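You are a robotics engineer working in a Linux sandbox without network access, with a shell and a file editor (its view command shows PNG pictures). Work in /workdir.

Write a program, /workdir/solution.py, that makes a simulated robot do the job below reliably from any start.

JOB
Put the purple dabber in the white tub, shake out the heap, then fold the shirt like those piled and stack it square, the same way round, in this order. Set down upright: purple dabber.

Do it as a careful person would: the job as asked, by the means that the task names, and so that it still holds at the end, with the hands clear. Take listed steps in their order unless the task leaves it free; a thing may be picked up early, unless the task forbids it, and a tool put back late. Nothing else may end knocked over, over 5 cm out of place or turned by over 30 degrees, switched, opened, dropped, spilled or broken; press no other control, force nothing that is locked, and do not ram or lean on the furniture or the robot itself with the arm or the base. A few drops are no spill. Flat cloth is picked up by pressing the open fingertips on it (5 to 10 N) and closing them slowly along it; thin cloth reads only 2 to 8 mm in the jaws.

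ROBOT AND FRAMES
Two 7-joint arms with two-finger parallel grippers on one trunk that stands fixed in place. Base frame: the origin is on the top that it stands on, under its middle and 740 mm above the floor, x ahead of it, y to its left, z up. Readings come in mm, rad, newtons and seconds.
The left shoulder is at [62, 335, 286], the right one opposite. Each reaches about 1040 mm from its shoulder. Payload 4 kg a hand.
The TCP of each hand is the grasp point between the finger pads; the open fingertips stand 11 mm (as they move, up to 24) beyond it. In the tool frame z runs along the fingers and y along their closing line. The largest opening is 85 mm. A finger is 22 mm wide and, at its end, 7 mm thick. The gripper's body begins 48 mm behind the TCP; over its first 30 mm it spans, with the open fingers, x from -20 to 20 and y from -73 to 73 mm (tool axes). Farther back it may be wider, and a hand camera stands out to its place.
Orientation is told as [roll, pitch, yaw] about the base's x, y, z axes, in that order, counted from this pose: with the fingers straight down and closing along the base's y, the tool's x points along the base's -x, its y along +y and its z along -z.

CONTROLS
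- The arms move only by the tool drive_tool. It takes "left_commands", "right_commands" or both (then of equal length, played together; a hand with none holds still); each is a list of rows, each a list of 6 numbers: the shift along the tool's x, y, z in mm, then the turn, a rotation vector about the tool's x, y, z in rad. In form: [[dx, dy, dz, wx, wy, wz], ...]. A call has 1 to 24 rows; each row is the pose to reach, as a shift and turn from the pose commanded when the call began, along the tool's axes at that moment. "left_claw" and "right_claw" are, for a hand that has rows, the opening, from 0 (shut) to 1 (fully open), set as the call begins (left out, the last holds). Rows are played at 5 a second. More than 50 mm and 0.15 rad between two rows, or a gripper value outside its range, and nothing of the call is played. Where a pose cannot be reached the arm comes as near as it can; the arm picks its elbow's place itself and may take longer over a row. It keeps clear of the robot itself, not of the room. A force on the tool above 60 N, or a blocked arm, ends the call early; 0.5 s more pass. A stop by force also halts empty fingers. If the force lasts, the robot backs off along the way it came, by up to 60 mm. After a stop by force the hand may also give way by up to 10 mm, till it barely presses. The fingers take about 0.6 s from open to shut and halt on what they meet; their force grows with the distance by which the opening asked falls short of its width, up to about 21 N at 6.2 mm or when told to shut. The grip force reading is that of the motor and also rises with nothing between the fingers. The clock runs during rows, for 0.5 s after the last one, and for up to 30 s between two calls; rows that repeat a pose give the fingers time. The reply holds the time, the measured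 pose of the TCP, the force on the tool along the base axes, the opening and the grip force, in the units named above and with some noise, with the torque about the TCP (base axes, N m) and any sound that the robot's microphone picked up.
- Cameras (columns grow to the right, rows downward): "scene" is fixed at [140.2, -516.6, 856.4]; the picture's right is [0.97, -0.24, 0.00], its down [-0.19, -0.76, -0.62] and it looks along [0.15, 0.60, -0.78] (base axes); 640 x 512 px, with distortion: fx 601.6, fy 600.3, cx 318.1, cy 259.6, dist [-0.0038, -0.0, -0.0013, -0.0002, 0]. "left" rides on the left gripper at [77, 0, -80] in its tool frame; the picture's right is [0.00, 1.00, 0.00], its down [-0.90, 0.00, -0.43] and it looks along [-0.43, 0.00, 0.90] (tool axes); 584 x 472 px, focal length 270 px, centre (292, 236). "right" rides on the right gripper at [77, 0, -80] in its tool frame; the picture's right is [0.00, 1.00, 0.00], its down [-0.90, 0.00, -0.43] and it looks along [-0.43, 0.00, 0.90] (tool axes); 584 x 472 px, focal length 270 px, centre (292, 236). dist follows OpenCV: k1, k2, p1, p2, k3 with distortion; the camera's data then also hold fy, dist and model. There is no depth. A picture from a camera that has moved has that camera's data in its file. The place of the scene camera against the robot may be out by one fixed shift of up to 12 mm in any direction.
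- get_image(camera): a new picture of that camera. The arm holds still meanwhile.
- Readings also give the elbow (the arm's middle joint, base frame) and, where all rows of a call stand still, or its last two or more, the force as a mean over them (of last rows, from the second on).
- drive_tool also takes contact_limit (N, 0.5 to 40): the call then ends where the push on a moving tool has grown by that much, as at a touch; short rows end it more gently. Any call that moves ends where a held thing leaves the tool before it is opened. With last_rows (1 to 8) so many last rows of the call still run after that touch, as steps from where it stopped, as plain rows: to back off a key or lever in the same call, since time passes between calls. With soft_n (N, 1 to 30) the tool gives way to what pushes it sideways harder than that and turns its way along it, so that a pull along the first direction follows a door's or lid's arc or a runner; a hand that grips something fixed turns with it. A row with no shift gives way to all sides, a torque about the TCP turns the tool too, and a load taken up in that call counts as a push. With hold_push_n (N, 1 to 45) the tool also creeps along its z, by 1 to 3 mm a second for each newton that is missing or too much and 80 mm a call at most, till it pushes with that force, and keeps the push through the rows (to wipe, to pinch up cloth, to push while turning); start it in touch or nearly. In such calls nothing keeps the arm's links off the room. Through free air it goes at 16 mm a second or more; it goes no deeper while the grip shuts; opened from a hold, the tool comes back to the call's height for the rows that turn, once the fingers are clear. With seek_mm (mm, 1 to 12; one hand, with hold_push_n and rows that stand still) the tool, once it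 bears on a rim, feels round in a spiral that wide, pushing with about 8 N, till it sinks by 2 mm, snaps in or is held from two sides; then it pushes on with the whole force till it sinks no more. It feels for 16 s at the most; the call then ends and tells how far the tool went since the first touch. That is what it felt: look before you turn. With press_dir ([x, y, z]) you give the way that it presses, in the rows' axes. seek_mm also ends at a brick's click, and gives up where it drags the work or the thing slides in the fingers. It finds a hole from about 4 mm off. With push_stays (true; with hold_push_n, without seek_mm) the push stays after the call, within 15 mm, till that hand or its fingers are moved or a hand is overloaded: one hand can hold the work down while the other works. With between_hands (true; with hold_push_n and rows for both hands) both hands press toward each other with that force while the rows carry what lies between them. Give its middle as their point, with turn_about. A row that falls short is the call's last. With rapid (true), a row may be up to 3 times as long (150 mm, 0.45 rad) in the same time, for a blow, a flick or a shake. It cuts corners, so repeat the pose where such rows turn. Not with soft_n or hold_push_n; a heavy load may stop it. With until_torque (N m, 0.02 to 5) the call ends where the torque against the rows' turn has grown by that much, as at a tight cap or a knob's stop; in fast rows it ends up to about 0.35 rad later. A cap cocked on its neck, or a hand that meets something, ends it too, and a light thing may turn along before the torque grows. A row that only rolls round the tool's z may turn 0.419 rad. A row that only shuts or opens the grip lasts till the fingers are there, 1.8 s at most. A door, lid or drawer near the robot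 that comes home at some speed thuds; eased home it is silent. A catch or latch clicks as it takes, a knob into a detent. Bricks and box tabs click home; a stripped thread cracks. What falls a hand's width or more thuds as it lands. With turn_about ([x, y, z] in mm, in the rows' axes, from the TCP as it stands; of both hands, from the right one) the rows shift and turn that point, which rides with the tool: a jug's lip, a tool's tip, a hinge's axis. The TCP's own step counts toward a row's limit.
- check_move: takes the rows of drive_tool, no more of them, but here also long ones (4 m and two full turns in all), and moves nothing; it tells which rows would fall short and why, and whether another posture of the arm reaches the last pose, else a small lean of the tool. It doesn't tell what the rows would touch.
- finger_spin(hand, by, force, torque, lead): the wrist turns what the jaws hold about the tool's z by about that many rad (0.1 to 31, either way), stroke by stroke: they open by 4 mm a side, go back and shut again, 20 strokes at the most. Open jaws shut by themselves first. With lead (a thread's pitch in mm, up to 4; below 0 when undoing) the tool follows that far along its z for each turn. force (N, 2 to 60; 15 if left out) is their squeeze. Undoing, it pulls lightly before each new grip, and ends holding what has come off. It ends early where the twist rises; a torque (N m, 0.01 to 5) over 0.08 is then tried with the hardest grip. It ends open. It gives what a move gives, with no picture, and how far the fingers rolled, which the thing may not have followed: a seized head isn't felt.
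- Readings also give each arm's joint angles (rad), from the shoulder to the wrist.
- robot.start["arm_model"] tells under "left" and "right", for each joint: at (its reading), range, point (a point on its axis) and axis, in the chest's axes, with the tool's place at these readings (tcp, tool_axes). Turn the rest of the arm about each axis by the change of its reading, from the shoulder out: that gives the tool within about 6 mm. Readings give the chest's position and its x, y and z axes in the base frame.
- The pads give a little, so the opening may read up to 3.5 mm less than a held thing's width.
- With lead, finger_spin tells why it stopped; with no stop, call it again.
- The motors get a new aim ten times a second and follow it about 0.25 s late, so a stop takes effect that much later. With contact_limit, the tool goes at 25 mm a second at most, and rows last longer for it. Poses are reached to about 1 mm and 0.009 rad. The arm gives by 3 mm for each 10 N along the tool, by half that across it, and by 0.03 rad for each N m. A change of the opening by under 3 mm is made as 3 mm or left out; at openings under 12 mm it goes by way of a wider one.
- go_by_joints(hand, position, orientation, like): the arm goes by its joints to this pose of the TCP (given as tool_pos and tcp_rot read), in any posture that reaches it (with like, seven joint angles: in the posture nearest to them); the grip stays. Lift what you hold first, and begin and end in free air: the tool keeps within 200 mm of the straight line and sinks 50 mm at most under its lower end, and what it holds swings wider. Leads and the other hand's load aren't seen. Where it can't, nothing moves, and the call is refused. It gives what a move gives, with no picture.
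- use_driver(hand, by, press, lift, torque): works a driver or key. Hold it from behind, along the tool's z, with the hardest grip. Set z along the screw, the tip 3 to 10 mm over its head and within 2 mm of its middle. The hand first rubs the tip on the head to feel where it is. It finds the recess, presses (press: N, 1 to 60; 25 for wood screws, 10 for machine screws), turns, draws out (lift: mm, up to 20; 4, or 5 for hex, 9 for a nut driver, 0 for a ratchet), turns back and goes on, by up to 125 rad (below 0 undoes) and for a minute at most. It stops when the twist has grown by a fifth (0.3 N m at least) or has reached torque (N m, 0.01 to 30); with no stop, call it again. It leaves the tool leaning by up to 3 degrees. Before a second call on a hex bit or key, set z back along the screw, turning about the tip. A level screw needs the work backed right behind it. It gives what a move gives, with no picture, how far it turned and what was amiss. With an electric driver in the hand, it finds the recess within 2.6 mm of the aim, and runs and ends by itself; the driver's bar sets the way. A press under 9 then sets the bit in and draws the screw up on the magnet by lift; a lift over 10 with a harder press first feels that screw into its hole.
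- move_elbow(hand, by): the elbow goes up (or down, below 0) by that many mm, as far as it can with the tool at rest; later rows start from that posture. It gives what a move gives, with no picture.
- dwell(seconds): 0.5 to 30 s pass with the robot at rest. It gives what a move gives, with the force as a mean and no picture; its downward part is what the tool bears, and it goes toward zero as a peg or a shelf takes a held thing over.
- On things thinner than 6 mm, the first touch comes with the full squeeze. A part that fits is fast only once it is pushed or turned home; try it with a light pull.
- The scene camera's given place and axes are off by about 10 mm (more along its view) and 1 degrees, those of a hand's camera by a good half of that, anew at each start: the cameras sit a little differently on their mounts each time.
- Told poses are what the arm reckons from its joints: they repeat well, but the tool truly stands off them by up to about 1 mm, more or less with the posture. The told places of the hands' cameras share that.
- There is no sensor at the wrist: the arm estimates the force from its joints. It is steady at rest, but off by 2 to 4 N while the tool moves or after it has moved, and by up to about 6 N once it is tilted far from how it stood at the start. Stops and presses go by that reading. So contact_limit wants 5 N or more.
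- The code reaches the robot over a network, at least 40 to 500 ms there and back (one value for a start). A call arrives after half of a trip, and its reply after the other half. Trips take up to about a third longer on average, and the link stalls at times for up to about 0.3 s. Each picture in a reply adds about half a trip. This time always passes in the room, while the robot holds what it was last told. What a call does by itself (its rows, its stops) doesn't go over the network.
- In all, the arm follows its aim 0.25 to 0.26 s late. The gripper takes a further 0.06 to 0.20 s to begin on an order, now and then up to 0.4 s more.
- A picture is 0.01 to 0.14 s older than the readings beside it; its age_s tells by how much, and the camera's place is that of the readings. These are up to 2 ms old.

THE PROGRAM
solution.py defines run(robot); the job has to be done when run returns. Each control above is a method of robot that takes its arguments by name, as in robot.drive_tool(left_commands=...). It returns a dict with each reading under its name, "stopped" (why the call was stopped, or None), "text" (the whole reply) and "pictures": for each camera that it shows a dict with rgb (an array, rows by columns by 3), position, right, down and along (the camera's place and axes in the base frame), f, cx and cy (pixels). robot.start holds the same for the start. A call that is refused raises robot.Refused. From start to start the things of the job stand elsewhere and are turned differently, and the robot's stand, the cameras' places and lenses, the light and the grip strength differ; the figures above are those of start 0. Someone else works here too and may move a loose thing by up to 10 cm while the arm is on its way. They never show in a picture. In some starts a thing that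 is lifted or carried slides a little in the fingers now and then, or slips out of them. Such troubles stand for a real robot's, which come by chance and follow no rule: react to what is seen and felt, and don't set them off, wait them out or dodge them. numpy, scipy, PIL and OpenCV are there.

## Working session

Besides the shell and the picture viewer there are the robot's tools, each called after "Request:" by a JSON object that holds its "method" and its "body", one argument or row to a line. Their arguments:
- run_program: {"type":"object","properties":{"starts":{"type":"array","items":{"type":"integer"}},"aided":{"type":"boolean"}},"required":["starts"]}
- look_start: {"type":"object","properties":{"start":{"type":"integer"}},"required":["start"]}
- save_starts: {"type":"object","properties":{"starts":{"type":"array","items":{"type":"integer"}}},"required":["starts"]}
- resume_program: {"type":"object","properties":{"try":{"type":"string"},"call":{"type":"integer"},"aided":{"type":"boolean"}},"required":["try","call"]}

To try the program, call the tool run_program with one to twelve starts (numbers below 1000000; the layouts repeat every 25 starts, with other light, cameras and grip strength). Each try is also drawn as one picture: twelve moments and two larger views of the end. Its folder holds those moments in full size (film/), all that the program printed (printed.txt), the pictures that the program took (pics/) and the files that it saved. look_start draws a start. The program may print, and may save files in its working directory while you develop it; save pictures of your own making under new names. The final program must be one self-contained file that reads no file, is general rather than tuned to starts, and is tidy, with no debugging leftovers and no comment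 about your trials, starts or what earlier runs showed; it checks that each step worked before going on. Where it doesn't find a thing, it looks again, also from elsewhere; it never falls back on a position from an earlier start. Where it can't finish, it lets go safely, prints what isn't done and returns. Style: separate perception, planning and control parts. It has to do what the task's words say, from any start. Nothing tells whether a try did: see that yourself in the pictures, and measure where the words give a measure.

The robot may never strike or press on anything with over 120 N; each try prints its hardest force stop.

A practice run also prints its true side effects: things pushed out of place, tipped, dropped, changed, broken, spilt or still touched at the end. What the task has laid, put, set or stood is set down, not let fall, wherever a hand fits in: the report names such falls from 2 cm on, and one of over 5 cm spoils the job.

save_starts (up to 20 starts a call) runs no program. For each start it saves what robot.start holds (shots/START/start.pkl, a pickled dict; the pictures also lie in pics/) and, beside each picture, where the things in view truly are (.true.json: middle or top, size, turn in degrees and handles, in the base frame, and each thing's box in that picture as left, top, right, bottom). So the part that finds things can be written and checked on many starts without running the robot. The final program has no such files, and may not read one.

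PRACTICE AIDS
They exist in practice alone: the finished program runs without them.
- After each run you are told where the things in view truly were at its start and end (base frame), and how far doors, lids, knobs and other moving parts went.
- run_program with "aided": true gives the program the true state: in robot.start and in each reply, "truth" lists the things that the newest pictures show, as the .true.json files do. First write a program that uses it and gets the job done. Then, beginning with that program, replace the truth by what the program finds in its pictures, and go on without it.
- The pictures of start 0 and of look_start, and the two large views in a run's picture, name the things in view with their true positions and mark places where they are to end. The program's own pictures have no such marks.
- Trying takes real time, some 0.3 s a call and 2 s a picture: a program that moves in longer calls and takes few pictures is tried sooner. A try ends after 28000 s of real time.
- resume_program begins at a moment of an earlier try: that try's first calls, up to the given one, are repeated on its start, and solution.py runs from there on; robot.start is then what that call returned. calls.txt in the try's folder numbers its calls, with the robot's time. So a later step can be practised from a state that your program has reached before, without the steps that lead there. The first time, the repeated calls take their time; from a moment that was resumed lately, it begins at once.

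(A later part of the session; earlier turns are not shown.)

```bash
cd /workdir; ls; ls dev src; wc -l src/*; cat src/a_head.py
```

```text
dev
pics
runs
shots
solution.py
src
start0
viz
dev:
build.sh
c1.py
c2.py
c3.py
c4.py
c5.py
cam.py
crop.py
dry.py
ds.py
e1.py
e10.py
e11.py
e12.py
e13.py
e14.py
e15.py
e16.py
e17.py
e2.py
e3.py
e4.py
e5.py
e6.py
e7.py
e8.py
e9.py
fake.py
fin.py
hm.py
k1.py
k2.py
last.py
lay.py
lg.sh
lib0.py
lib1.py
log.py
m1.py
m2.py
montage.py
p1.py
p2.py
p3.py
r1.py
r2.py
r3.py
room.py
row.py
show.py
sim.py
simall.sh
sv.py
t1.py
t2.py
t3.py
top.py
x1.py
x2.py
x3.py
x4.py
xb.sh
xhead.py

src:
a_head.py
b_see.py
c_plan.py
d_act.py
e_job.py
  202 src/a_head.py
  337 src/b_see.py
  429 src/c_plan.py
  130 src/d_act.py
  250 src/e_job.py
 1348 total
"""Put the purple dabber in the tub, shake out the shirt, fold it and stack it on the pile.

The file has four parts: geometry, perception, planning and control.
Lengths are in mm, angles in degrees, and places in the base frame.
"""
import itertools
from dataclasses import dataclass

import cv2
import numpy as np
from scipy import linalg, ndimage, spatial, stats
from scipy.spatial.transform import Rotation

HANDS = ("left", "right")


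class Unfinished(Exception):
    """A step of the job cannot be done."""


# ----------------------------------------------------------------------------
# Geometry
# ----------------------------------------------------------------------------

SHOULDER = {"left": np.array([60.0, 330.0, 286.0]), "right": np.array([60.0, -330.0, 286.0])}
UPPER_ARM, FOREARM, WRIST_TO_TCP = 420.8, 314.4, 309.5
WRIST_REACH = (268.0, 712.0)
WRIST_BEND, WRIST_ROLL = 108.0, 163.0
REAR_LIMIT = -130.0
FULL_OPENING, FINGER_WIDTH = 85.0, 22.0
CAMERA_IN_TOOL = np.array([79.0, 0.0, -79.0])
CAMERA_AXES = np.array([[0.0, 1.0, 0.0], [-0.9018, 0.0, -0.4321], [-0.4321, 0.0, 0.9018]])
TOOL_AT_ZERO = np.diag([-1.0, 1.0, -1.0])
# Spheres (centre, radius) that cover a hand, in the tool frame, and the camera mast.
HAND_SPHERES = np.array([
    [0, 0, 5, 22], [0, 30, -50, 32], [0, -30, -50, 32], [0, 0, -100, 44], [0, 0, -150, 46], [0, 0, -205, 48],
    [0, 0, -260, 52], [0, 0, -310, 56], [80, 0, -85, 26], [58, 0, -165, 36], [-48, 0, -140, 24]], float)
MAST_SPHERES = np.array([[0, 0, 25, 52], [25, 0, 75, 32], [0, 0, 150, 30], [-25, 0, 250, 30], [-55, 0, 350, 30]], float)


def vec(*values):
    return np.array(values, float)


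def unit(angle):
    return vec(np.cos(np.radians(angle)), np.sin(np.radians(angle)))


def bearing(v):
    v = np.asarray(v, float)
    return np.degrees(np.arctan2(v[..., 1], v[..., 0]))


def wrap(angle):
    return (angle + 180.0) % 360.0 - 180.0


def length(v):
    return np.linalg.norm(v, axis=-1)


def at_height(xy, z):
    xy = np.asarray(xy, float)[..., :2]
    return np.concatenate([xy, np.broadcast_to(z, xy.shape[:-1])[..., None]], -1)


def finger_reach(opening):
    """How far the fingertips stand beyond the TCP."""
    return np.sqrt(57.0 ** 2 - (0.4265 * opening) ** 2) - 33.0


@dataclass
class Frame:
    """A place and a heading on the table; local coordinates are (along, to the left)."""
    origin: np.ndarray
    heading: float

    @property
    def axes(self):
        return np.array([unit(self.heading), unit(self.heading + 90)])

    def world(self, local):
        return self.origin + np.asarray(local, float) @ self.axes

    def local(self, xy):
        return (np.asarray(xy, float)[..., :2] - self.origin) @ self.axes.T


@dataclass
class Block:
    """A box that stands on the table; cut tells that it was seen only in part."""
    frame: Frame
    size: tuple
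    top: float
    cut: bool = False

    @property
    def place(self):
        return self.frame.origin

    def distance(self, xy):
        """The distance from its outline, below zero inside."""
        out = np.abs(self.frame.local(xy)) - np.array(self.size) / 2
        return length(np.maximum(out, 0)) + np.minimum(out.max(-1), 0)


def pose(point, z, heading, lean=(0.0, 0.0)):
    """A hand pose [x, y, z, heading, lean x, lean y].

    x, y, z is the point between the ends of the shut fingers. The heading is the side
    that the camera is on; the jaws close across it. The lean is the way that the body
    of the hand is tipped from upright, and by how much. Rows of poses may be blended.
    """
    return vec(point[0], point[1], z, heading, lean[0], lean[1])


def tool_frames(poses):
    """TCP places and tool axes of an array of poses."""
    flat = np.reshape(poses, (-1, 6))
    tip = Rotation.from_rotvec(np.radians(np.c_[-flat[:, 5], flat[:, 4], np.zeros(len(flat))]))
    turn = Rotation.from_rotvec(np.radians(flat[:, 3:4]) * vec(0, 0, 1))
    axes = (tip * turn).as_matrix() * vec(1, -1, -1)
    tcp = flat[:, :3] - axes[:, :, 2] * finger_reach(0.0)
    shape = np.shape(poses)[:-1]
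    return tcp.reshape(*shape, 3), axes.reshape(*shape, 3, 3)


def pose_of(hand, tcp, axes):
    """The inverse of tool_frames, with the heading counted on from the arm's own direction."""
    up = -axes[:, 2]
    lean = unit(bearing(up)) * np.degrees(np.arccos(np.clip(up[2], -1, 1)))
    upright = Rotation.from_rotvec(np.radians([lean[1], -lean[0], 0])).apply(axes[:, 0])
    point = tcp + axes[:, 2] * finger_reach(0.0)
    arm = bearing(tcp + up * WRIST_TO_TCP - SHOULDER[hand])
    return pose(point, point[2], arm + wrap(bearing(upright) - arm), lean)


class Posture:
    """The elbow-up posture of one arm at each of an array of poses."""

    def __init__(self, hand, poses):
        self.hand = hand
        self.tcp, self.axes = tool_frames(poses)
        self.wrist = self.tcp - self.axes[..., 2] * WRIST_TO_TCP
        reach = self.wrist - SHOULDER[hand]
        self.span, self.swing = length(reach), bearing(reach)
        span = np.clip(self.span, 120, UPPER_ARM + FOREARM - 0.01)
        self.pitch = np.arctan2(length(reach[..., :2]), reach[..., 2]) - np.arccos(
            (UPPER_ARM ** 2 + span ** 2 - FOREARM ** 2) / (2 * UPPER_ARM * span))
        self.fold = np.arccos((span ** 2 - UPPER_ARM ** 2 - FOREARM ** 2) / (2 * UPPER_ARM * FOREARM))
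        out = reach[..., :2] / length(reach[..., :2])[..., None]
        self.elbow = SHOULDER[hand] + UPPER_ARM * at_height(out * np.sin(self.pitch)[..., None], np.cos(self.pitch))
        forearm = (self.wrist - self.elbow) / length(self.wrist - self.elbow)[..., None]
        self.bend = np.degrees(np.arccos(np.clip((forearm * self.axes[..., 2]).sum(-1), -1, 1)))
        self.roll = np.asarray(poses)[..., 3] - self.swing

    def rearmost_elbow(self, sag=70.0):
        """The least x that the elbow can come to when the arm lets it sink a little."""
        line = (self.wrist - SHOULDER[self.hand]) / self.span[..., None]
        middle = SHOULDER[self.hand] + line * ((self.elbow - SHOULDER[self.hand]) * line).sum(-1, keepdims=True)
        up = self.elbow - middle
        aside = np.cross(line, up)
        limit = np.arccos(1 - sag / np.maximum(up[..., 2], sag / 2))
        angle = np.clip(np.arctan2(-aside[..., 0], -up[..., 0]), -limit, limit)
        return middle[..., 0] + up[..., 0] * np.cos(angle) + aside[..., 0] * np.sin(angle)

    def spheres(self):
        """Centres and radii of spheres that cover the arm from the upper arm on."""
        shoulder, parts = SHOULDER[self.hand], np.linspace(0.15, 0.85, 5)[:, None]
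        hand = self.tcp[..., None, :] + np.einsum("...ij,kj->...ki", self.axes, HAND_SPHERES[:, :3])
        fore = self.wrist[..., None, :] + parts * (self.elbow - self.wrist)[..., None, :]
        upper = self.elbow[..., None, :] + np.linspace(0, 0.85, 7)[:, None] * (shoulder - self.elbow)[..., None, :]
        return np.concatenate([hand, fore, upper], -2), np.r_[HAND_SPHERES[:, 3], [48.0] * 5, [54.0] * 7]

    def joints(self):
        """The seven joint angles (rad) of a single pose."""
        swing = np.radians(self.swing)
        forearm = Rotation.from_euler("ZY", [swing, self.pitch + self.fold]).as_matrix()
        j5, j6, j7 = Rotation.from_matrix(forearm.T @ self.axes * vec(-1, -1, 1)).as_euler("ZYZ")
        side = 1 if self.hand == "left" else -1
        return [float(j) for j in (-side * swing, self.pitch, 0, self.fold, side * j5, j6, side * j7)]


def sphere_gap(a, b):
    (centres_a, radii_a), (centres_b, radii_b) = a, b
    squares = ((centres_a ** 2).sum(-1)[..., :, None] + (centres_b ** 2).sum(-1)[..., None, :]
               - 2 * centres_a @ np.swapaxes(centres_b, -1, -2))
    return (np.sqrt(np.maximum(squares, 0)) - radii_a[:, None] - radii_b).min((-1, -2))


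def column(hand):
    """Spheres that cover the fixed part of an arm."""
    return at_height(np.tile(SHOULDER[hand], (6, 1)), np.linspace(30, 290, 6)), np.full(6, 52.0)


def body_gap(hand, centres, radii):
    """The room between the spheres of one arm and the fixed parts of the robot."""
    gap = sphere_gap((centres, radii), (MAST_SPHERES[:, :3], MAST_SPHERES[:, 3]))
    for other in HANDS:
        count = len(HAND_SPHERES) if other == hand else len(radii)
        gap = np.minimum(gap, sphere_gap((centres[..., :count, :], radii[:count]), column(other)))
    return gap
```

```bash
cd /workdir; cat src/b_see.py
```

```text
# ----------------------------------------------------------------------------
# Perception
# ----------------------------------------------------------------------------

DABBER_WIDTH, DABBER_HEIGHT = 34.0, 50.0
DABBER_PROFILE = ((11, 17), (19, 17), (24, 7.5), (35, 7.5), (39, 11.5), (49, 11.5))
TUB_SIDE, TUB_HEIGHT, TUB_FLOOR = 115.0, 40.0, 4.0
PILE_HEIGHT, PILE_ROUNDING, TRAY_BORDER = 46.0, 12.0, 28.0
HEAP_HEIGHT, HEM_WIDTH, SHIRT_LENGTH = 115.0, 312.0, 440.0
CLEAR_ROWS = 280


def disc(radius):
    return cv2.getStructuringElement(cv2.MORPH_ELLIPSE, (2 * radius + 1, 2 * radius + 1))


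def closed(mask, radius):
    return cv2.morphologyEx(mask.astype(np.uint8), cv2.MORPH_CLOSE, disc(radius)) > 0


def opened(mask, radius):
    return cv2.morphologyEx(mask.astype(np.uint8), cv2.MORPH_OPEN, disc(radius)) > 0


def largest(mask):
    """The largest patch of a mask, with its holes filled."""
    labels, count = ndimage.label(mask)
    return ndimage.binary_fill_holes(labels == 1 + np.argmax(np.bincount(labels.ravel())[1:])) if count else mask


def pixels_of(mask):
    return np.argwhere(mask)[:, ::-1].astype(float)


def border_of(mask):
    contours, _ = cv2.findContours(mask.astype(np.uint8), cv2.RETR_EXTERNAL, cv2.CHAIN_APPROX_NONE)
    return max(contours, key=len)[:, 0].astype(float)


def camera_shift(picture):
    """How far a hand camera sits off its told place, along its own axes, from the edges of the open pads."""
    light = np.log(cv2.GaussianBlur(picture["rgb"][..., 0].astype(np.float32), (0, 0), 0.7) + 20)
    x, y, z = FINGER_WIDTH / 2, FULL_OPENING / 2, finger_reach(FULL_OPENING) - 1
    edges = [((x, y + 1, z), (x, y + 6, z), (0, 0, 1)), ((x - 2, y, z), (2 - x, y, z), (0, -1, 0)),
             ((-x, y, z - 3), (-x, y, z - 30), (0, -1, 0))]
    beside = np.array([np.vstack([np.linspace(a, b, 10) + step * vec(*out) for a, b, out in edges]) for step in (0.8, -0.8)])
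    beside = (np.concatenate([beside, beside * vec(1, -1, 1)], 1) - CAMERA_IN_TOOL) @ CAMERA_AXES.T
    shift = np.zeros(3)
    for step, count in ((1.5, 14), (0.3, 6)):
        shifts = shift + step * (np.indices([2 * count + 1] * 3).reshape(3, -1).T - count)
        seen = beside - shifts[:, None, None]
        pixels = vec(picture["cx"], picture["cy"]) - 0.5 + picture["f"] * seen[..., :2] / seen[..., 2:]
        values = ndimage.map_coordinates(light, [pixels[..., 1], pixels[..., 0]], order=1)
        contrast = np.clip(values[:, 0] - values[:, 1], -0.1, 0.6).mean(1)
        shift = shifts[contrast.argmax()]
    return shift if contrast.max() > 0.25 else None


class View:
    """A picture of a hand camera, with its colours sorted out."""

    def __init__(self, picture, shift, robot_parts):
        self.rgb = np.ascontiguousarray(picture["rgb"], np.uint8)
        self.axes = np.array([picture[name] for name in ("right", "down", "along")], float)
        self.place = np.array(picture["position"], float) + shift @ self.axes
        self.focus, self.middle = picture["f"], vec(picture["cx"], picture["cy"]) - 0.5
        self.clear = self.clear_of(robot_parts)
        red, green, blue = cv2.GaussianBlur(self.rgb.astype(np.float32), (0, 0), 0.8).transpose(2, 0, 1)
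        # The lack of blue sets the yellow shirt off from the wood, and the wood from what is white or grey.
        tan = (green - blue) / np.minimum(1, (green + 5) / 180)
        warm = (red > green) & (green > blue + 28) & (green > 120) & (green < 245) & (red - green < 1.1 * (green - blue))
        tans = tan[warm] if warm.any() else vec(55)
        wood = np.percentile(tans[tans < np.percentile(tans, 25) + 30], 90)
        self.yellow = (tan > wood + 17) & (red - green < 0.75 * (green - blue)) & (green > 40) & (red > green - 8)
        self.red = (red - green > 55) & (red - green > 1.15 * (green - blue)) & (red > blue + 50)
        self.purple = (blue > green + 22) & (red > green + 8)
        self.blue = (blue > red + 22) & (green > red + 12)
        self.wood = (tan > 0.48 * wood) & (red >= green - 8)
        self.white = (tan < 0.48 * wood) & (green > 90) & ~self.blue
        self.tan = np.where(self.blue, 0.85, np.clip(tan / wood, 0, 0.85))
        self.glare = green > 246

    def clear_of(self, robot_parts):
        """The pixels in which no part of the robot stands."""
        clear = np.ones(self.rgb.shape[:2], np.uint8)
        clear[CLEAR_ROWS:] = 0
        for centres, radii in robot_parts:
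            for centre, radius in zip(centres, radii):
                depth = (centre - self.place) @ self.axes[2]
                if depth > radius:
                    cv2.circle(clear, [int(v) for v in self.project(centre)], int(self.focus * radius / depth), 0, -1)
        return clear > 0

    def project(self, points):
        seen = (points - self.place) @ self.axes.T
        return self.middle + self.focus * seen[..., :2] / np.maximum(seen[..., 2:], 1)

    def on_plane(self, pixels, z):
        """The places at a given height that these pixels show."""
        rays = at_height((pixels - self.middle) / self.focus, 1.0) @ self.axes
        return self.place[:2] + rays[..., :2] * (z - self.place[2]) / np.minimum(rays[..., 2:], -0.05)

    def sample(self, mask, places, z):
        """What a mask holds at a grid of places at a given height."""
        pixels = self.project(at_height(places, z)).astype(np.float32)
        return cv2.remap(mask.astype(np.float32), pixels[..., 0], pixels[..., 1], cv2.INTER_LINEAR)

    def near(self, block, margin, z):
        """The pixels that show the surroundings of a block."""
        places = self.on_plane(np.indices(self.clear.shape).transpose(1, 2, 0)[..., ::-1], z)
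        return block.distance(places) < margin

    def cuts(self, mask):
        """Whether a patch runs out of the picture or down to the fingers."""
        return bool(mask[:2].any() or mask[CLEAR_ROWS - 2:].any() or mask[:, :2].any() or mask[:, -2:].any())


def grid(x_range, y_range, step):
    return np.stack(np.meshgrid(np.arange(*x_range, step), np.arange(*y_range, step), indexing="ij"), -1).astype(float)


def find_table(views):
    """The table top, as far as the views show it; it ends where the colour of the wood falls off."""
    places = grid((100, 900), (-1200, 1201), 4)
    seen = sum(view.sample(view.clear, places, 0) for view in views)
    tan = sum(view.sample(view.tan * view.clear, places, 0) for view in views) / np.maximum(seen, 0.01)
    tan[seen < 0.9] = np.nan

    def end(lines, stations):
        shown = np.isfinite(lines).sum(1) > 25
        profile, stations = np.nanpercentile(lines[shown], 65, axis=1), stations[shown]
        fall = profile[:-4] - profile[4:]
        return stations[np.argmax(ndimage.uniform_filter1d(fall, 3)) + 2] if fall.max() > 0.14 else stations[-1]

    x, y = places[:, 0, 0], places[0, :, 1]
    front = end(tan[x > 350][:, abs(y) < 380], x[x > 350])
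    across = tan[x < front - 10].T
    left, right = end(across[y > 300], y[y > 300]), end(across[y < -300][::-1], y[y < -300][::-1])
    return Block(Frame(vec(0, (left + right) / 2), 0), (2 * front, left - right), 0)


def find_tub(view, around=None):
    """The white square with wood round it, as a block, or None."""
    step = 4 if around is None else 2
    area = ((100, 700), (-1100, 1100)) if around is None else [(v - 200, v + 200) for v in around]
    places = grid(*area, step)
    white = view.sample((view.white | view.red) & view.clear, places, TUB_HEIGHT)
    wood = view.sample(view.wood & ~view.red & view.clear, places, TUB_HEIGHT)
    offsets = grid(*[(-96, 97)] * 2, step)
    best = (0.42, None)
    for heading in range(0, 90, 2 * step):
        out = Block(Frame(vec(0, 0), heading), (TUB_SIDE - 20, TUB_SIDE - 20), 0).distance(offsets) - 10
        inside, rim, ring = (np.float32(part / part.sum()) for part in (out < 0, abs(out + 5) < 5, abs(out - 6) < 6))
        score = (cv2.filter2D(white - 2 * wood, -1, (inside + rim) / 2) + cv2.filter2D(wood - white, -1, ring)) / 2
        at = np.unravel_index(score.argmax(), score.shape)
        if score[at] > best[0]:
            shown = view.sample(view.clear, places[at] + offsets, TUB_HEIGHT)[out < 0].mean()
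            best = (score[at], Block(Frame(places[at], heading), (TUB_SIDE, TUB_SIDE), TUB_HEIGHT, shown < 0.9))
    return best[1]


def shows_tub(view, tub):
    """Whether the tub is where it was, as far as this view shows that place."""
    places = tub.frame.world(grid(*[(-48, 49)] * 2, 4))
    seen = view.clear & ~view.purple & ~view.red
    return view.sample(view.wood & seen, places, TUB_HEIGHT).sum() < 0.12 * view.sample(seen, places, TUB_HEIGHT).sum()


def find_in_tub(view, tub):
    """The orange dabber that is in the tub already, as a block, or None."""
    patch = largest(opened(view.red & view.near(tub, 0, 30), 1))
    if patch.sum() < 25:
        return None
    return Block(Frame(view.on_plane(pixels_of(patch).mean(0), 33), 0), (DABBER_WIDTH,) * 2, TUB_FLOOR + DABBER_HEIGHT)


@dataclass
class Dabber:
    """Where the purple dabber's middle is, and for one that lies, the direction from its foot to its knob."""
    place: np.ndarray
    lying: float = None
    cut: bool = False

    def silhouette(self, view):
        """The pixels that its purple part would fill."""
        axis = vec(0, 0, 1) if self.lying is None else at_height(unit(self.lying), 0.0)
        middle = at_height(self.place, DABBER_HEIGHT / 2 if self.lying is None else DABBER_WIDTH / 2)
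        circle = unit(np.arange(0, 360, 20)).T @ linalg.null_space(axis[None]).T
        rings = [view.project(middle + axis * (z - DABBER_HEIGHT / 2) + radius * circle) for z, radius in DABBER_PROFILE]
        mask = np.zeros(view.clear.shape, np.uint8)
        for pair in zip(rings, rings[1:]):
            cv2.fillConvexPoly(mask, cv2.convexHull(np.int32(16 * np.vstack(pair))), 1, shift=4)
        return mask > 0


def find_dabber(view):
    """The purple dabber, standing or lying as fits its patch best, or None."""
    patch = largest(opened(view.purple, 1))
    if patch.sum() < 25:
        return None
    seen = view.on_plane(pixels_of(patch).mean(0), DABBER_HEIGHT / 2)
    options = []
    for lying in (None, *range(0, 360, 10)):
        shape = Dabber(seen, lying).silhouette(view)
        if shape.any():
            dabber = Dabber(2 * seen - view.on_plane(pixels_of(shape).mean(0), DABBER_HEIGHT / 2), lying)
            shape = dabber.silhouette(view)
            options.append(((shape & patch).sum() / (shape | patch).sum() + 0.04 * (lying is None), dabber))
    return max(options, key=lambda option: option[0])[1] if options else None


def find_pile(view):
    """The top shirt of the pile, as a block that heads from its collar to its fold, or None."""
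    patch = largest(opened(view.blue & view.clear, 1))
    if patch.sum() < 400:
        return None
    middle, size, heading = cv2.minAreaRect(view.on_plane(border_of(patch), PILE_HEIGHT - 4).astype(np.float32))
    frame = Frame(vec(*middle), heading + 90 * (size[1] > size[0]))
    # The print lies nearer to the fold than to the collar.
    printed = pixels_of(patch & ~view.blue)
    if len(printed) and frame.local(view.on_plane(printed.mean(0), PILE_HEIGHT))[0] < 0:
        frame.heading += 180
    frame.heading = wrap(frame.heading)
    return Block(frame, (max(size) + PILE_ROUNDING, min(size) + PILE_ROUNDING), PILE_HEIGHT, view.cuts(patch))


@dataclass
class Corner:
    place: np.ndarray
    outward: float
    angle: float


class Outline:
    """The edge of the shirt as seen from above: points 2 mm apart, anticlockwise."""

    def __init__(self, view, patch, z):
        points = ndimage.gaussian_filter1d(view.on_plane(border_of(patch), z), 1.0, axis=0, mode="wrap")
        self.area = cv2.contourArea(points.astype(np.float32), oriented=True)
        points = points[::1 if self.area > 0 else -1]
        points = np.vstack([points, points[:1]])
        run = np.r_[0, np.cumsum(length(np.diff(points, axis=0)))]
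        self.points = np.stack([np.interp(np.arange(0, run[-1], 2.0), run, v) for v in points.T], -1)
        self.area, self.cut = abs(self.area), view.cuts(patch)
        self.place = (self.points.min(0) + self.points.max(0)) / 2
        roof = largest(opened(view.red & patch, 1))
        seen = roof.sum() * ((view.place[2] - z) / view.focus) ** 2
        self.roof = view.on_plane(pixels_of(roof).mean(0), z) if seen > 400 else None

    def corners(self, reach, bluntest):
        """The corners that point outward, judged over a given length of the edge to both sides."""
        count = int(reach / 2)
        before, after = self.points - np.roll(self.points, count, 0), np.roll(self.points, -count, 0) - self.points
        turn = wrap(bearing(after) - bearing(before))
        peaks = (turn == ndimage.maximum_filter1d(turn, 2 * count + 1, mode="wrap")) & (turn > 180 - bluntest)
        return [Corner(self.points[k], bearing(before[k]) + turn[k] / 2 - 90, 180 - turn[k])
                for k in np.flatnonzero(peaks)]

    def sides(self, frame, stations):
        """The right and the left edge, across a frame, at given distances along it."""
        along, across = frame.local(self.points).T
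        near = np.abs(along - np.clip(stations, along.min(), along.max())[:, None]) < 2.5
        return np.where(near, across, np.inf).min(1), np.where(near, across, -np.inf).max(1)

    def ends(self, frame, offsets):
        """The near and the far end, along a frame, at given distances to its left."""
        return self.sides(Frame(frame.origin, frame.heading - 90), -np.asarray(offsets, float))

    def block(self, top):
        middle, size, heading = cv2.minAreaRect(self.points.astype(np.float32))
        return Block(Frame(vec(*middle), heading), size, top)


def find_shirt(view, z):
    """The outline of the yellow shirt, taken to be at a given height, or None."""
    rough = largest(closed(opened(view.yellow, 1), 3))
    if rough.sum() < 500:
        return None
    # Colour models made from this picture settle the edge where sun or shade hides the yellow.
    away, within = ndimage.distance_transform_edt(~rough), ndimage.distance_transform_edt(rough)
    labels = np.select([within > 3, rough | (view.glare & (away < 12)), away < 25],
                       [cv2.GC_FGD, cv2.GC_PR_FGD, cv2.GC_PR_BGD], cv2.GC_BGD).astype(np.uint8)
    window = ndimage.find_objects((away < 45).astype(int))[0]
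    cv2.setRNGSeed(0)
    labels[window] = cv2.grabCut(view.rgb[window].copy(), labels[window].copy(), None, np.zeros((1, 65)),
                                 np.zeros((1, 65)), 3, cv2.GC_INIT_WITH_MASK)[0]
    return Outline(view, largest(opened(labels % 2 == 1, 1)), z)


def far_corners(outline):
    """Pairs of sharp corners, the farthest apart first."""
    corners = outline.corners(24, 122)
    if len(corners) < 2:
        corners = outline.corners(24, 170)
    return sorted(itertools.combinations(corners, 2), key=lambda pair: -length(pair[0].place - pair[1].place))


def hem_frame(a, b):
    """The frame in the middle between two corners, in their order round the outline, heading into the shirt."""
    return Frame((a.place + b.place) / 2, bearing(b.place - a.place) + 90)


def find_hem(outline, heading=None):
    """The edge that looks most like the hem: its two corners and how badly it fits, in mm.

    The heading, if known, is the rough direction from the hem into the shirt.
    """
    edge = spatial.cKDTree(outline.points)
    best = (None, None, np.inf)
    for a, b in itertools.permutations(outline.corners(36, 140), 2):
        width, frame = length(b.place - a.place), hem_frame(a, b)
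        if heading is not None and abs(wrap(frame.heading - heading)) > 45:
            continue
        shape = np.vstack([np.linspace((0, -width / 2), (0, width / 2), 12),
                           *[np.linspace((20, side), (160, side), 8) for side in (-HEM_WIDTH / 2, HEM_WIDTH / 2)]])
        beyond = -frame.local(outline.points)[:, 0].min()
        misfit = edge.query(frame.world(shape))[0].mean() + abs(width - HEM_WIDTH + 10) / 8 + max(0, beyond - 20) / 3
        if misfit < best[2]:
            best = (a, b, misfit)
    return best


def align(outline, frame, reach, weights=(0.5, 0.5), offset=0.0):
    """A frame at the hem whose axis runs along a blend of the right and the left edge, plus an offset."""
    for _ in range(2):
        stations = np.arange(40, reach, 10.0)
        slope, start = stats.theilslopes(vec(*weights) @ outline.sides(frame, stations) + offset, stations)[:2]
        frame = Frame(frame.world((0, start)), frame.heading + np.degrees(np.arctan(slope)))
        frame.origin = frame.world((np.median(outline.ends(frame, np.arange(-70, 71, 10))[0]), 0))
    return frame


def shoulders(outline, frame):
    """The shoulders of a flat shirt as corners, the right one first."""
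    return [Corner(frame.world((outline.ends(frame, [across])[1][0] - 8, across)), frame.heading, 120) for across in (-135, 135)]
```

```bash
cd /workdir; cat src/c_plan.py
```

```text
# ----------------------------------------------------------------------------
# Planning
# ----------------------------------------------------------------------------
# A station is a pair of poses, left and right. Its give says how far each pose may be changed
# to suit the arms: in x, y, z, heading, lean across the jaws and lean along the jaws.

FIXED = np.zeros(6)
PINCHING = vec(0, 0, 0, 6, 12, 2)
CARRYING = vec(0, 0, 0, 15, 15, 15)
TRAVELLING = vec(40, 40, 0, 30, 20, 20)
SMOOTHNESS = vec(30, 30, 30, 10, 7, 7)
TRAVEL_HEIGHT = 140.0
SIGHT_ANGLE = 10.5


@dataclass
class Scene:
    """What is known to stand round the shirt; the caution is extra room to keep between the arms."""
    table: Block = None
    tub: Block = None
    other_dabber: Block = None
    pile: Block = None
    caution: float = 0.0

    @property
    def tray(self):
        return self.pile and Block(self.pile.frame, tuple(side + 2 * TRAY_BORDER for side in self.pile.size), self.pile.top)

    @property
    def blocks(self):
        return [block for block in (self.tub, self.other_dabber, self.tray) if block]


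def faults(stations, scene):
    """For each station, how far the arms are out of reach, crossed, or too near anything, in several ways."""
    postures = [Posture(hand, stations[..., k, :]) for k, hand in enumerate(HANDS)]
    spheres = [posture.spheres() for posture in postures]
    excess = [scene.caution - sphere_gap(*spheres), (stations[..., 1, 1] - stations[..., 0, 1] - 40) / 6]
    for posture, (centres, radii) in zip(postures, spheres):
        body, size = centres[..., 1:len(HAND_SPHERES), :], radii[1:len(HAND_SPHERES)]
        room = body[..., 2]
        for block in scene.blocks:
            room = np.minimum(room, np.hypot(np.maximum(block.distance(body), 0), np.maximum(body[..., 2] - block.top, 0)))
        excess += [WRIST_REACH[0] - posture.span, posture.span - WRIST_REACH[1], 4 * (posture.bend - WRIST_BEND),
                   4 * (np.abs(posture.roll) - WRIST_ROLL), -body_gap(posture.hand, centres, radii), (size - room).max(-1),
                   (REAR_LIMIT - posture.rearmost_elbow()) / 2]
    return np.logaddexp(0, np.stack(excess, -1) / 3)


def strain(stations, scene):
    return (faults(stations, scene) ** 2).sum(-1)


def settle(wish, give, scene, chained=True):
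    """Change wished stations, within their give, till they suit the arms. Returns them and their cost."""
    count = len(wish)
    turn = np.tile(np.eye(6), (count, 2, 1, 1))
    turn[..., 4:, 4:] = np.stack([np.moveaxis(unit(wish[..., 3] + side), 0, -1) for side in (0, 90)], -2)
    moves = np.zeros((count, 12, 2, 6))
    moves[:, :6, 0], moves[:, 6:, 1] = np.moveaxis(turn * np.broadcast_to(give, wish.shape)[..., None], 1, 0)
    change = linalg.block_diag(*(moves / SMOOTHNESS).reshape(count, 12, 12).transpose(0, 2, 1))
    steps = (change[12:] - change[:-12]) * chained
    stiffness = np.eye(12 * count) + steps.T @ steps
    nudges = 0.02 * np.concatenate([np.zeros((count, 1, 2, 6)), moves], 1)
    x, best = np.zeros(12 * count), (np.inf, wish)
    for _ in range(16):
        stations = wish + np.einsum("nv,nvhp->nhp", x.reshape(count, 12), moves)
        found = faults(stations[:, None] + nudges, scene)
        cost = x @ stiffness @ x + (found[:, 0] ** 2).sum()
        best = min(best, (cost, stations), key=lambda item: item[0])
        slopes = (found[:, 1:] - found[:, :1]) / 0.02
        step = linalg.solve(stiffness + linalg.block_diag(*(slopes @ slopes.transpose(0, 2, 1))),
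                            stiffness @ x + np.einsum("nvf,nf->nv", slopes, found[:, 0]).ravel(), assume_a="pos")
        if np.abs(step).max() < 0.02:
            break
        x -= 0.7 * np.clip(step, -1, 1)
    return best[1], best[0]


def blend(points, spacing):
    """Rows between given ones, so that no column changes by more than its spacing; without the first row."""
    rows = []
    for a, b in zip(points[:-1], points[1:]):
        count = max(1, int(np.ceil((np.abs(b - a) / spacing).max())))
        rows += list(np.linspace(a, b, count + 1)[1:])
    return np.array(rows)


def lifted(station, z):
    """The station with both hands at least this high."""
    station = np.array(station)
    station[..., 2] = np.maximum(station[..., 2], z)
    return station


def plan_travel(start, goal, scene):
    """A way for both hands through free air."""
    way = blend([start, lifted(start, TRAVEL_HEIGHT), lifted(goal, TRAVEL_HEIGHT), goal], vec(70, 70, 150, 35, 15, 15))
    give = np.tile(TRAVELLING, (len(way), 2, 1))
    give[0], give[-2], give[-1] = CARRYING, CARRYING, FIXED
    return settle(np.concatenate([start[None], way]), np.concatenate([give[-1:], give]), scene)[0][1:]


def resting_pose(hand, work, heading):
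    """Where a hand waits while the other one is busy at a given place."""
    side = 1 if hand == "left" else -1
    place = vec(400, side * np.clip(side * work[1] + 380, -50, 750))
    arm = bearing(place - SHOULDER[hand][:2])
    return pose(place, 200, np.clip(heading, arm - 120, arm + 120))


def alone(hand, poses, now, work):
    """Stations with one hand at these poses and the other one out of its way."""
    k = HANDS.index(hand)
    stations = np.zeros(np.shape(poses)[:-1] + (2, 6))
    stations[..., k, :], stations[..., 1 - k, :] = poses, resting_pose(HANDS[1 - k], work, now[1 - k, 3])
    return stations


def turning_cost(stations, now):
    return (((stations[..., 3] - now[:, 3]) / 90) ** 2).sum(-1)


def plan_look(now, target, z, distance, headings, scene):
    """The hand and the station for a picture of a place from above, in the middle of what the fingers leave free."""
    sight = vec(-np.sin(np.radians(SIGHT_ANGLE)), 0, np.cos(np.radians(SIGHT_ANGLE)))
    options = []
    for hand in HANDS:
        toward = unit(bearing(SHOULDER[hand][:2] - target))
        choices = [(heading + turns, slant) for heading in headings for turns in (-360, 0, 360) for slant in range(-15, 46, 5)]
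        poses = np.array([pose((0, 0), 0, heading, slant * toward - SIGHT_ANGLE * unit(heading)) for heading, slant in choices])
        tcp, axes = tool_frames(poses)
        poses[:, :3] = at_height(target, z) - tcp - axes @ (CAMERA_IN_TOOL + distance * sight)
        stations = alone(hand, poses, now, target)
        costs = strain(stations, scene) + (np.array(choices)[:, 1] / 8) ** 2 + turning_cost(stations, now)
        options.append((costs.min(), hand, stations[costs.argmin()]))
    return min(options, key=lambda option: option[0])[1:]


# The dabber

KNOB_GRIP_HEIGHT, KNOB_HEIGHT, LYING_DROOP = 25.0, 44.0, 9.0


@dataclass
class Transfer:
    """One hand's poses for taking the dabber and for setting it down."""
    hand: str
    take: np.ndarray
    put: np.ndarray


def best_transfer(now, takes, puts, costs, scene):
    """Of pairs of poses with given costs, the pair and the hand that suit the arms best."""
    options = []
    for k, hand in enumerate(HANDS):
        cost = costs + ((puts[:, 3] - takes[:, 3]) / 90) ** 2 + ((takes[:, 3] - now[k, 3]) / 90) ** 2
        for poses in (takes, lifted(takes, TRAVEL_HEIGHT), lifted((takes + puts) / 2, 60), lifted(puts, TRAVEL_HEIGHT), puts):
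            cost = cost + strain(alone(hand, poses, now, poses[0, :2]), scene)
        options.append((cost.min(), Transfer(hand, takes[cost.argmin()], puts[cost.argmin()])))
    return min(options, key=lambda option: option[0])[1]


def plan_into_tub(now, dabber, scene):
    """Move the standing dabber into the tub, away from the one that is there and with room for the jaws."""
    goal, away = scene.tub.place, scene.tub.frame.heading
    if scene.other_dabber:
        away = bearing(goal - scene.other_dabber.place)
        goal = goal + np.clip(56 - length(goal - scene.other_dabber.place), 0, 26) * unit(away)
    choices = list(itertools.product(range(-270, 271, 15), away + np.arange(-360, 361, 180), range(-30, 31, 10)))
    takes = np.array([pose(dabber.place, KNOB_GRIP_HEIGHT, first, lean * unit(first)) for first, _, lean in choices])
    puts = np.array([pose(goal, KNOB_GRIP_HEIGHT + TUB_FLOOR, last, lean * unit(last)) for _, last, lean in choices])
    return best_transfer(now, takes, puts, (np.array(choices)[:, 2] / 10) ** 2, scene)


def plan_righting(now, dabber, goal, scene):
    """Take the lying dabber by its knob and stand it at the goal; where the hand has no room to lean, lay it there."""
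    in_tub = scene.tub.distance(dabber.place) < 0
    cramped = min(block.distance(dabber.place + 30 * unit(dabber.lying)) for block in scene.blocks) < 25 or in_tub
    takes, puts, costs = [], [], []
    for turn, swing, lean in itertools.product(range(-540, 541, 180), range(-180, 181, 30), (0,) if cramped else (0, 44, 55)):
        heading, tip = dabber.lying + turn, np.radians(lean)
        place = dabber.place + (KNOB_HEIGHT - DABBER_HEIGHT / 2 - 11 * np.sin(tip)) * unit(dabber.lying)
        z = 2 + FINGER_WIDTH / 2 * np.sin(tip)
        takes.append(pose(place, z + TUB_FLOOR * in_tub, heading, lean * unit(dabber.lying)))
        z, after = (KNOB_HEIGHT - 11 * np.sin(tip), lean - 90 - LYING_DROOP) if lean else (z, 0)
        puts.append(pose(goal, z, heading + swing, after * unit(dabber.lying + swing)))
        costs.append(0 if lean else 12)
    return best_transfer(now, np.array(takes), np.array(puts), np.array(costs), scene)


def plan_low_way(transfer, blocks):
    """Poses from taking to just over the place of setting down, no higher than the things in the way call for."""
    way = blend([transfer.take, transfer.put], vec(30, 30, 30, 15, 8, 8))
    way = np.vstack([transfer.take, way])
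    tops = np.max([np.where(block.distance(way) < 32, block.top, 0) for block in blocks], 0)
    tipped = length(transfer.take[4:] - transfer.put[4:]) > 60
    way[:, 2] += ndimage.maximum_filter1d(tops, 3) + (35 if tipped else 10)
    return way


# The shirt

HANG_HEIGHT, SLEEVE_SPAN, HEM_INSET = 500.0, 455.0, 20.0
HEM_SPAN = HEM_WIDTH - 2 * HEM_INSET + 3
FOLD_LINE, PACKET_TOP = 90.0, 20.0
# Outlines that must lie on the free table, from the hem toward the collar.
SHORT_LAY = [(a, t) for a in np.linspace(25, 325, 9) for t in (-175, -90, 0, 90, 175)]
FLAT_LAY = ([(a, t) for a in np.linspace(0, 400, 11) for t in (-160, -80, 0, 80, 160)]
            + [(a, t) for a in (260, 320, 380) for t in (-200, 200)] + [(435, t) for t in (-70, 0, 70)])
ACROSS_THE_FRONT = [side + turn for side in (-90, 90) for turn in range(-30, 31, 10)]


@dataclass
class Pinch:
    """A place on the cloth and the direction in which the jaws close on it."""
    place: np.ndarray
    jaws: float


def bar(middle, z, facing, span, lean=0.0):
    """Two hands that hold an edge of cloth between them, as [x, y, z, facing, span, lean].

    The facing is across the edge. The lean tips the bodies of both hands that way.
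    """
    return vec(middle[0], middle[1], z, facing, span, lean)


def bar_between(port, starboard):
    """The bar between two pinches, with the first on the left of its facing."""
    line = port.place - starboard.place
    return bar((port.place + starboard.place) / 2, 0, bearing(line) - 90, length(line))


@dataclass
class Hold:
    """Whether the left hand is on the left of a bar's facing (1) or on its right (-1), and how the hands are turned."""
    side: int
    turns: np.ndarray

    def line(self, facing):
        """The direction from the right hand to the left one; it is never that of crossed arms, -90."""
        return 90 + wrap(facing + 90 * self.side - 90)

    def stations(self, bars):
        """Stations along a row of bars, from the first one on."""
        bars = np.array(bars)
        bars[:, 3] = self.line(bars[:, 3])
        bars = np.vstack([bars[:1], *([blend(bars, vec(70, 70, 90, 20, 120, 20))] if len(bars) > 1 else [])])
        return np.array([[pose((x, y) + end * span / 2 * unit(line), z, line + turn, lean * unit(line - 90 * self.side))
                          for end, turn in zip((1, -1), self.turns)] for x, y, z, line, span, lean in bars])


def plan_hold(now, port, starboard, bars, scene):
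    """The best way for the two hands to take two pinches and follow the bars: hold, first station and cost."""
    bars = [bar_between(port, starboard), *bars]
    options = []
    for side in (1, -1):
        line = Hold(side, np.zeros(2)).line(bars[0][3])
        first = vec(*[wrap(pinch.jaws + 90 - line) for pinch in (port, starboard)[::side]])
        for extra in itertools.product((-360, -180, 0, 180), repeat=2):
            hold = Hold(side, first + extra)
            wish = np.array([hold.stations([b])[0] for b in bars])
            rolls = np.abs([Posture(hand, wish[:, k]).roll for k, hand in enumerate(HANDS)])
            crossed = (wish[:, 1, 1] - wish[:, 0, 1]).max() > 150
            if rolls[:, 0].max() < WRIST_ROLL + 15 and rolls.max() < WRIST_ROLL + 70 and not crossed:
                give = np.array([PINCHING] + [CARRYING] * (len(bars) - 1))[:, None]
                stations, cost = settle(wish, give, scene, chained=False)
                options.append((hold, stations[0], cost + 0.3 * turning_cost(wish[0], now)))
    return min(options, key=lambda option: option[2], default=(None, None, np.inf))


def plan_carry(now, hold, bars, scene):
    """Stations from the present one, which is at the first bar, along the other bars."""
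    wish = hold.stations(bars)
    wish[..., 3:] += (now - wish[0])[:, 3:] * (0.7 ** np.arange(len(wish)))[:, None, None]
    give = np.tile(CARRYING, (len(wish), 2, 1))
    give[0] = FIXED
    return settle(wish, give, scene)[0][1:]


def standing_on(station, z, opening):
    """The station at which the lowest edges of the fingertips, at this opening, are at a given height."""
    station = np.array(station)
    lean = np.radians(station[:, 4:])
    across = np.abs((lean * unit(station[:, 3]).T).sum(-1))
    drawn_in = finger_reach(0.0) - finger_reach(opening)
    station[:, :2] -= drawn_in * lean
    station[:, 2] = z + FINGER_WIDTH / 2 * np.sin(across) - drawn_in * np.cos(length(lean))
    return station


def free_room(places, scene):
    """How far places on the table are from where cloth may not lie."""
    return np.minimum.reduce([scene.tub.distance(places) - 15, scene.tray.distance(places) + 12,
                              10 - scene.table.distance(places), length(places) - 70, places[..., 0] - 30,
                              *[length(places - SHOULDER[hand][:2]) - 70 for hand in HANDS]])


def free_places(scene, footprint, headings, worked, count):
    """Frames at which a footprint lies clear of everything and the worked places are in easy reach, with their costs."""
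    places = grid((-200, 900), (-1300, 1300), 10)
    room = free_room(places, scene)
    origins = grid((50, 620), (-700, 701), 10).reshape(-1, 2)
    options = []
    for heading in headings:
        axes = Frame(vec(0, 0), heading).axes
        covered = (origins[:, None] + np.array(footprint) @ axes - places[0, 0]) / 10
        clear = ndimage.map_coordinates(room, [covered[..., 0], covered[..., 1]], order=1, mode="nearest").min(1)
        hands = origins[:, None] + np.array(worked) @ axes
        far = np.maximum(*[length(hands - SHOULDER[hand][:2]) for hand in HANDS])
        cost = (np.maximum(0, 35 - clear) / 7) ** 2 + ((np.maximum(0, far - 560) / 70) ** 2).sum(1)
        cost += ((np.maximum(0, 230 - hands[..., 0]) / 60) ** 2).sum(1)
        options.append((cost.min(), Frame(origins[cost.argmin()], heading)))
    return sorted(options, key=lambda option: option[0])[:count]


@dataclass
class Hang:
    """How to take the shirt, the bars up to where it hangs, and where it is to be laid."""
    cost: float
    hold: Hold
    station: np.ndarray
    way: list
    place: Frame


def corner_pinches(corners):
    return [Pinch(corner.place - 13 * unit(corner.outward), corner.outward + 90) for corner in corners]


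def hem_pinches(frame, width):
    """Pinches on both corners of the hem, such that their bar faces away from the shirt."""
    return [Pinch(frame.world((0.85 * HEM_INSET, side * (width / 2 - 0.85 * HEM_INSET))), frame.heading - 45 * side)
            for side in (-1, 1)]


def short_lay(place, span):
    """Bars that hang a shirt by two corners over a place and lay its lower part out behind them."""
    narrow = min(span, 300)
    return [bar(place.world((a, 0)), z, place.heading, width, lean) for a, z, width, lean in (
        (20, HANG_HEIGHT - 20, span, 0), (20, 365, span, 0), (110, 250, span, 0), (235, 140, (span + narrow) / 2, 0),
        (285, 55, narrow, 10))]


def plan_corner_hang(now, pinches, scene):
    """Take the shirt by two corners and lay it toward the facing of their bar."""
    start = bar_between(*pinches)
    headings = 15 * np.round(start[3] / 15) + np.arange(-90, 91, 15)
    options = []
    for cost, place in free_places(scene, SHORT_LAY, headings, [(60, 0), (285, 0)], 7):
        lay = short_lay(place, max(start[4], 380))
        way = [start, bar(start[:2], 130, start[3], start[4] + 20),
               bar((2 * start[:2] + lay[0][:2]) / 3, HANG_HEIGHT - 40, start[3], max(start[4], 300)), lay[0]]
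        hold, station, effort = plan_hold(now, *pinches, way[2:] + lay[-2:], scene)
        effort += plan_hold(now, *hem_pinches(Frame(place.world((60, 0)), place.heading), HEM_WIDTH), [], scene)[2]
        options.append(Hang(cost + effort / 3, hold, station, way, place))
    return min(options, key=lambda option: option.cost)


def flat_lay(place, span=HEM_SPAN):
    """Bars that hang a shirt by its hem and lay it out flat from the collar on."""
    return [bar(place.world((a, 0)), z, place.heading + 180, span, lean) for a, z, lean in (
        (412, HANG_HEIGHT + 20, 0), (412, 420, 0), (272, 235, 0), (142, 105, 15), (22, 25, 30))]


def plan_hem_hang(now, pinches, scene):
    """Take the shirt by its hem and lay it across the robot's front, where the hands can turn it to suit the pile."""
    start = bar_between(*pinches)
    span = min(start[4], HEM_SPAN)
    options = []
    for cost, place in free_places(scene, FLAT_LAY, ACROSS_THE_FRONT, [(20, 0), (200, 0), (410, 0)], 8):
        lay = flat_lay(place, span)
        way = [start, bar(start[:2] - 30 * unit(start[3]), 60, start[3], span),
               bar(start[:2] - 170 * unit(start[3]), HANG_HEIGHT, start[3], span), lay[0]]
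        hold, station, effort = plan_hold(now, *pinches, way[2:] + lay[-1:], scene)
        later = half_line_pinches(place, 200, (-FOLD_LINE, FOLD_LINE))
        lift, stack = stack_bars(bar_between(*later), scene.pile)
        effort += plan_hold(now, *later, lift[-1:] + stack[-1:], scene)[2]
        options.append(Hang(cost + effort / 3, hold, station, way, place))
    return min(options, key=lambda option: option.cost)


def plan_put_down(now, hand, scene):
    """Stations at which one hand lifts the shirt clear and draws it out on the free table."""
    k = HANDS.index(hand)
    options = []
    for cost, place in free_places(scene, FLAT_LAY, ACROSS_THE_FRONT, [(20, 0), (410, 0)], 4):
        way = [now[k], lifted(now[k], HANG_HEIGHT + 60)]
        for along, z in ((400, HANG_HEIGHT + 60), (400, 480), (30, 30)):
            spot = place.world((along, 0))
            way.append(pose(spot, z, bearing(spot - SHOULDER[hand][:2])))
        wish = np.array([now, *[alone(hand, row, now, row) for row in way[1:]]])
        wish = np.concatenate([now[None], blend(wish, vec(70, 70, 90, 25, 15, 15))])
        give = np.tile(TRAVELLING, (len(wish), 2, 1))
        give[0] = FIXED
        stations, effort = settle(wish, give, scene)
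        options.append((cost + effort / 10, stations[1:], place))
    return min(options, key=lambda option: option[0])[1:]


def fold_line_pinches(frame, outline, side):
    """Pinches at both ends of a fold line, such that their bar faces the side that is to go under."""
    pinches = [Pinch(frame.world((outline.ends(frame, [side * across])[end][0] + inset, side * across)), frame.heading + 90)
               for end, across, inset in ((0, FOLD_LINE + 1, 24), (1, FOLD_LINE - 5, -22))]
    return pinches[::side]


def fold_under_bars(start):
    """Bars that peel a fold line up, till the side and its sleeve hang free, and lay it back with them underneath."""
    middle, facing, span = start[:2], start[3], start[4] + 3
    return [bar(middle + out * unit(facing), z, facing, span, lean) for out, z, lean in (
        (-10, 25, 0), (-163, 175, 0), (-110, 115, 5), (-30, 45, 20), (10, 14, 25))]


def half_line_pinches(strip, along, sides):
    return [Pinch(strip.world((along, across)), strip.heading) for across in (sides[0] + 18, sides[1] - 18)]


def stack_bars(start, pile):
    """Bars that lift a strip at its half line, so that it hangs folded, and bars that lay it on the pile."""
    middle, facing, span, size = start[:2], start[3], start[4] + 2, pile.size[0]
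    lift = [bar(middle - back * unit(facing), z, facing, span)
            for back, z in ((10, 25), (size - 30, size - 15), (size - 30, pile.top + size + 35))]
    lay = [bar(pile.frame.world((size / 2 - 5 - back, 0)), pile.top + z, pile.frame.heading, span, lean) for back, z, lean in (
        (size + 5, size + 35, 0), (size + 5, size - 5, 0), (120, 125, 12), (40, 50, 28), (0, PACKET_TOP, 30))]
    return lift, lay
```

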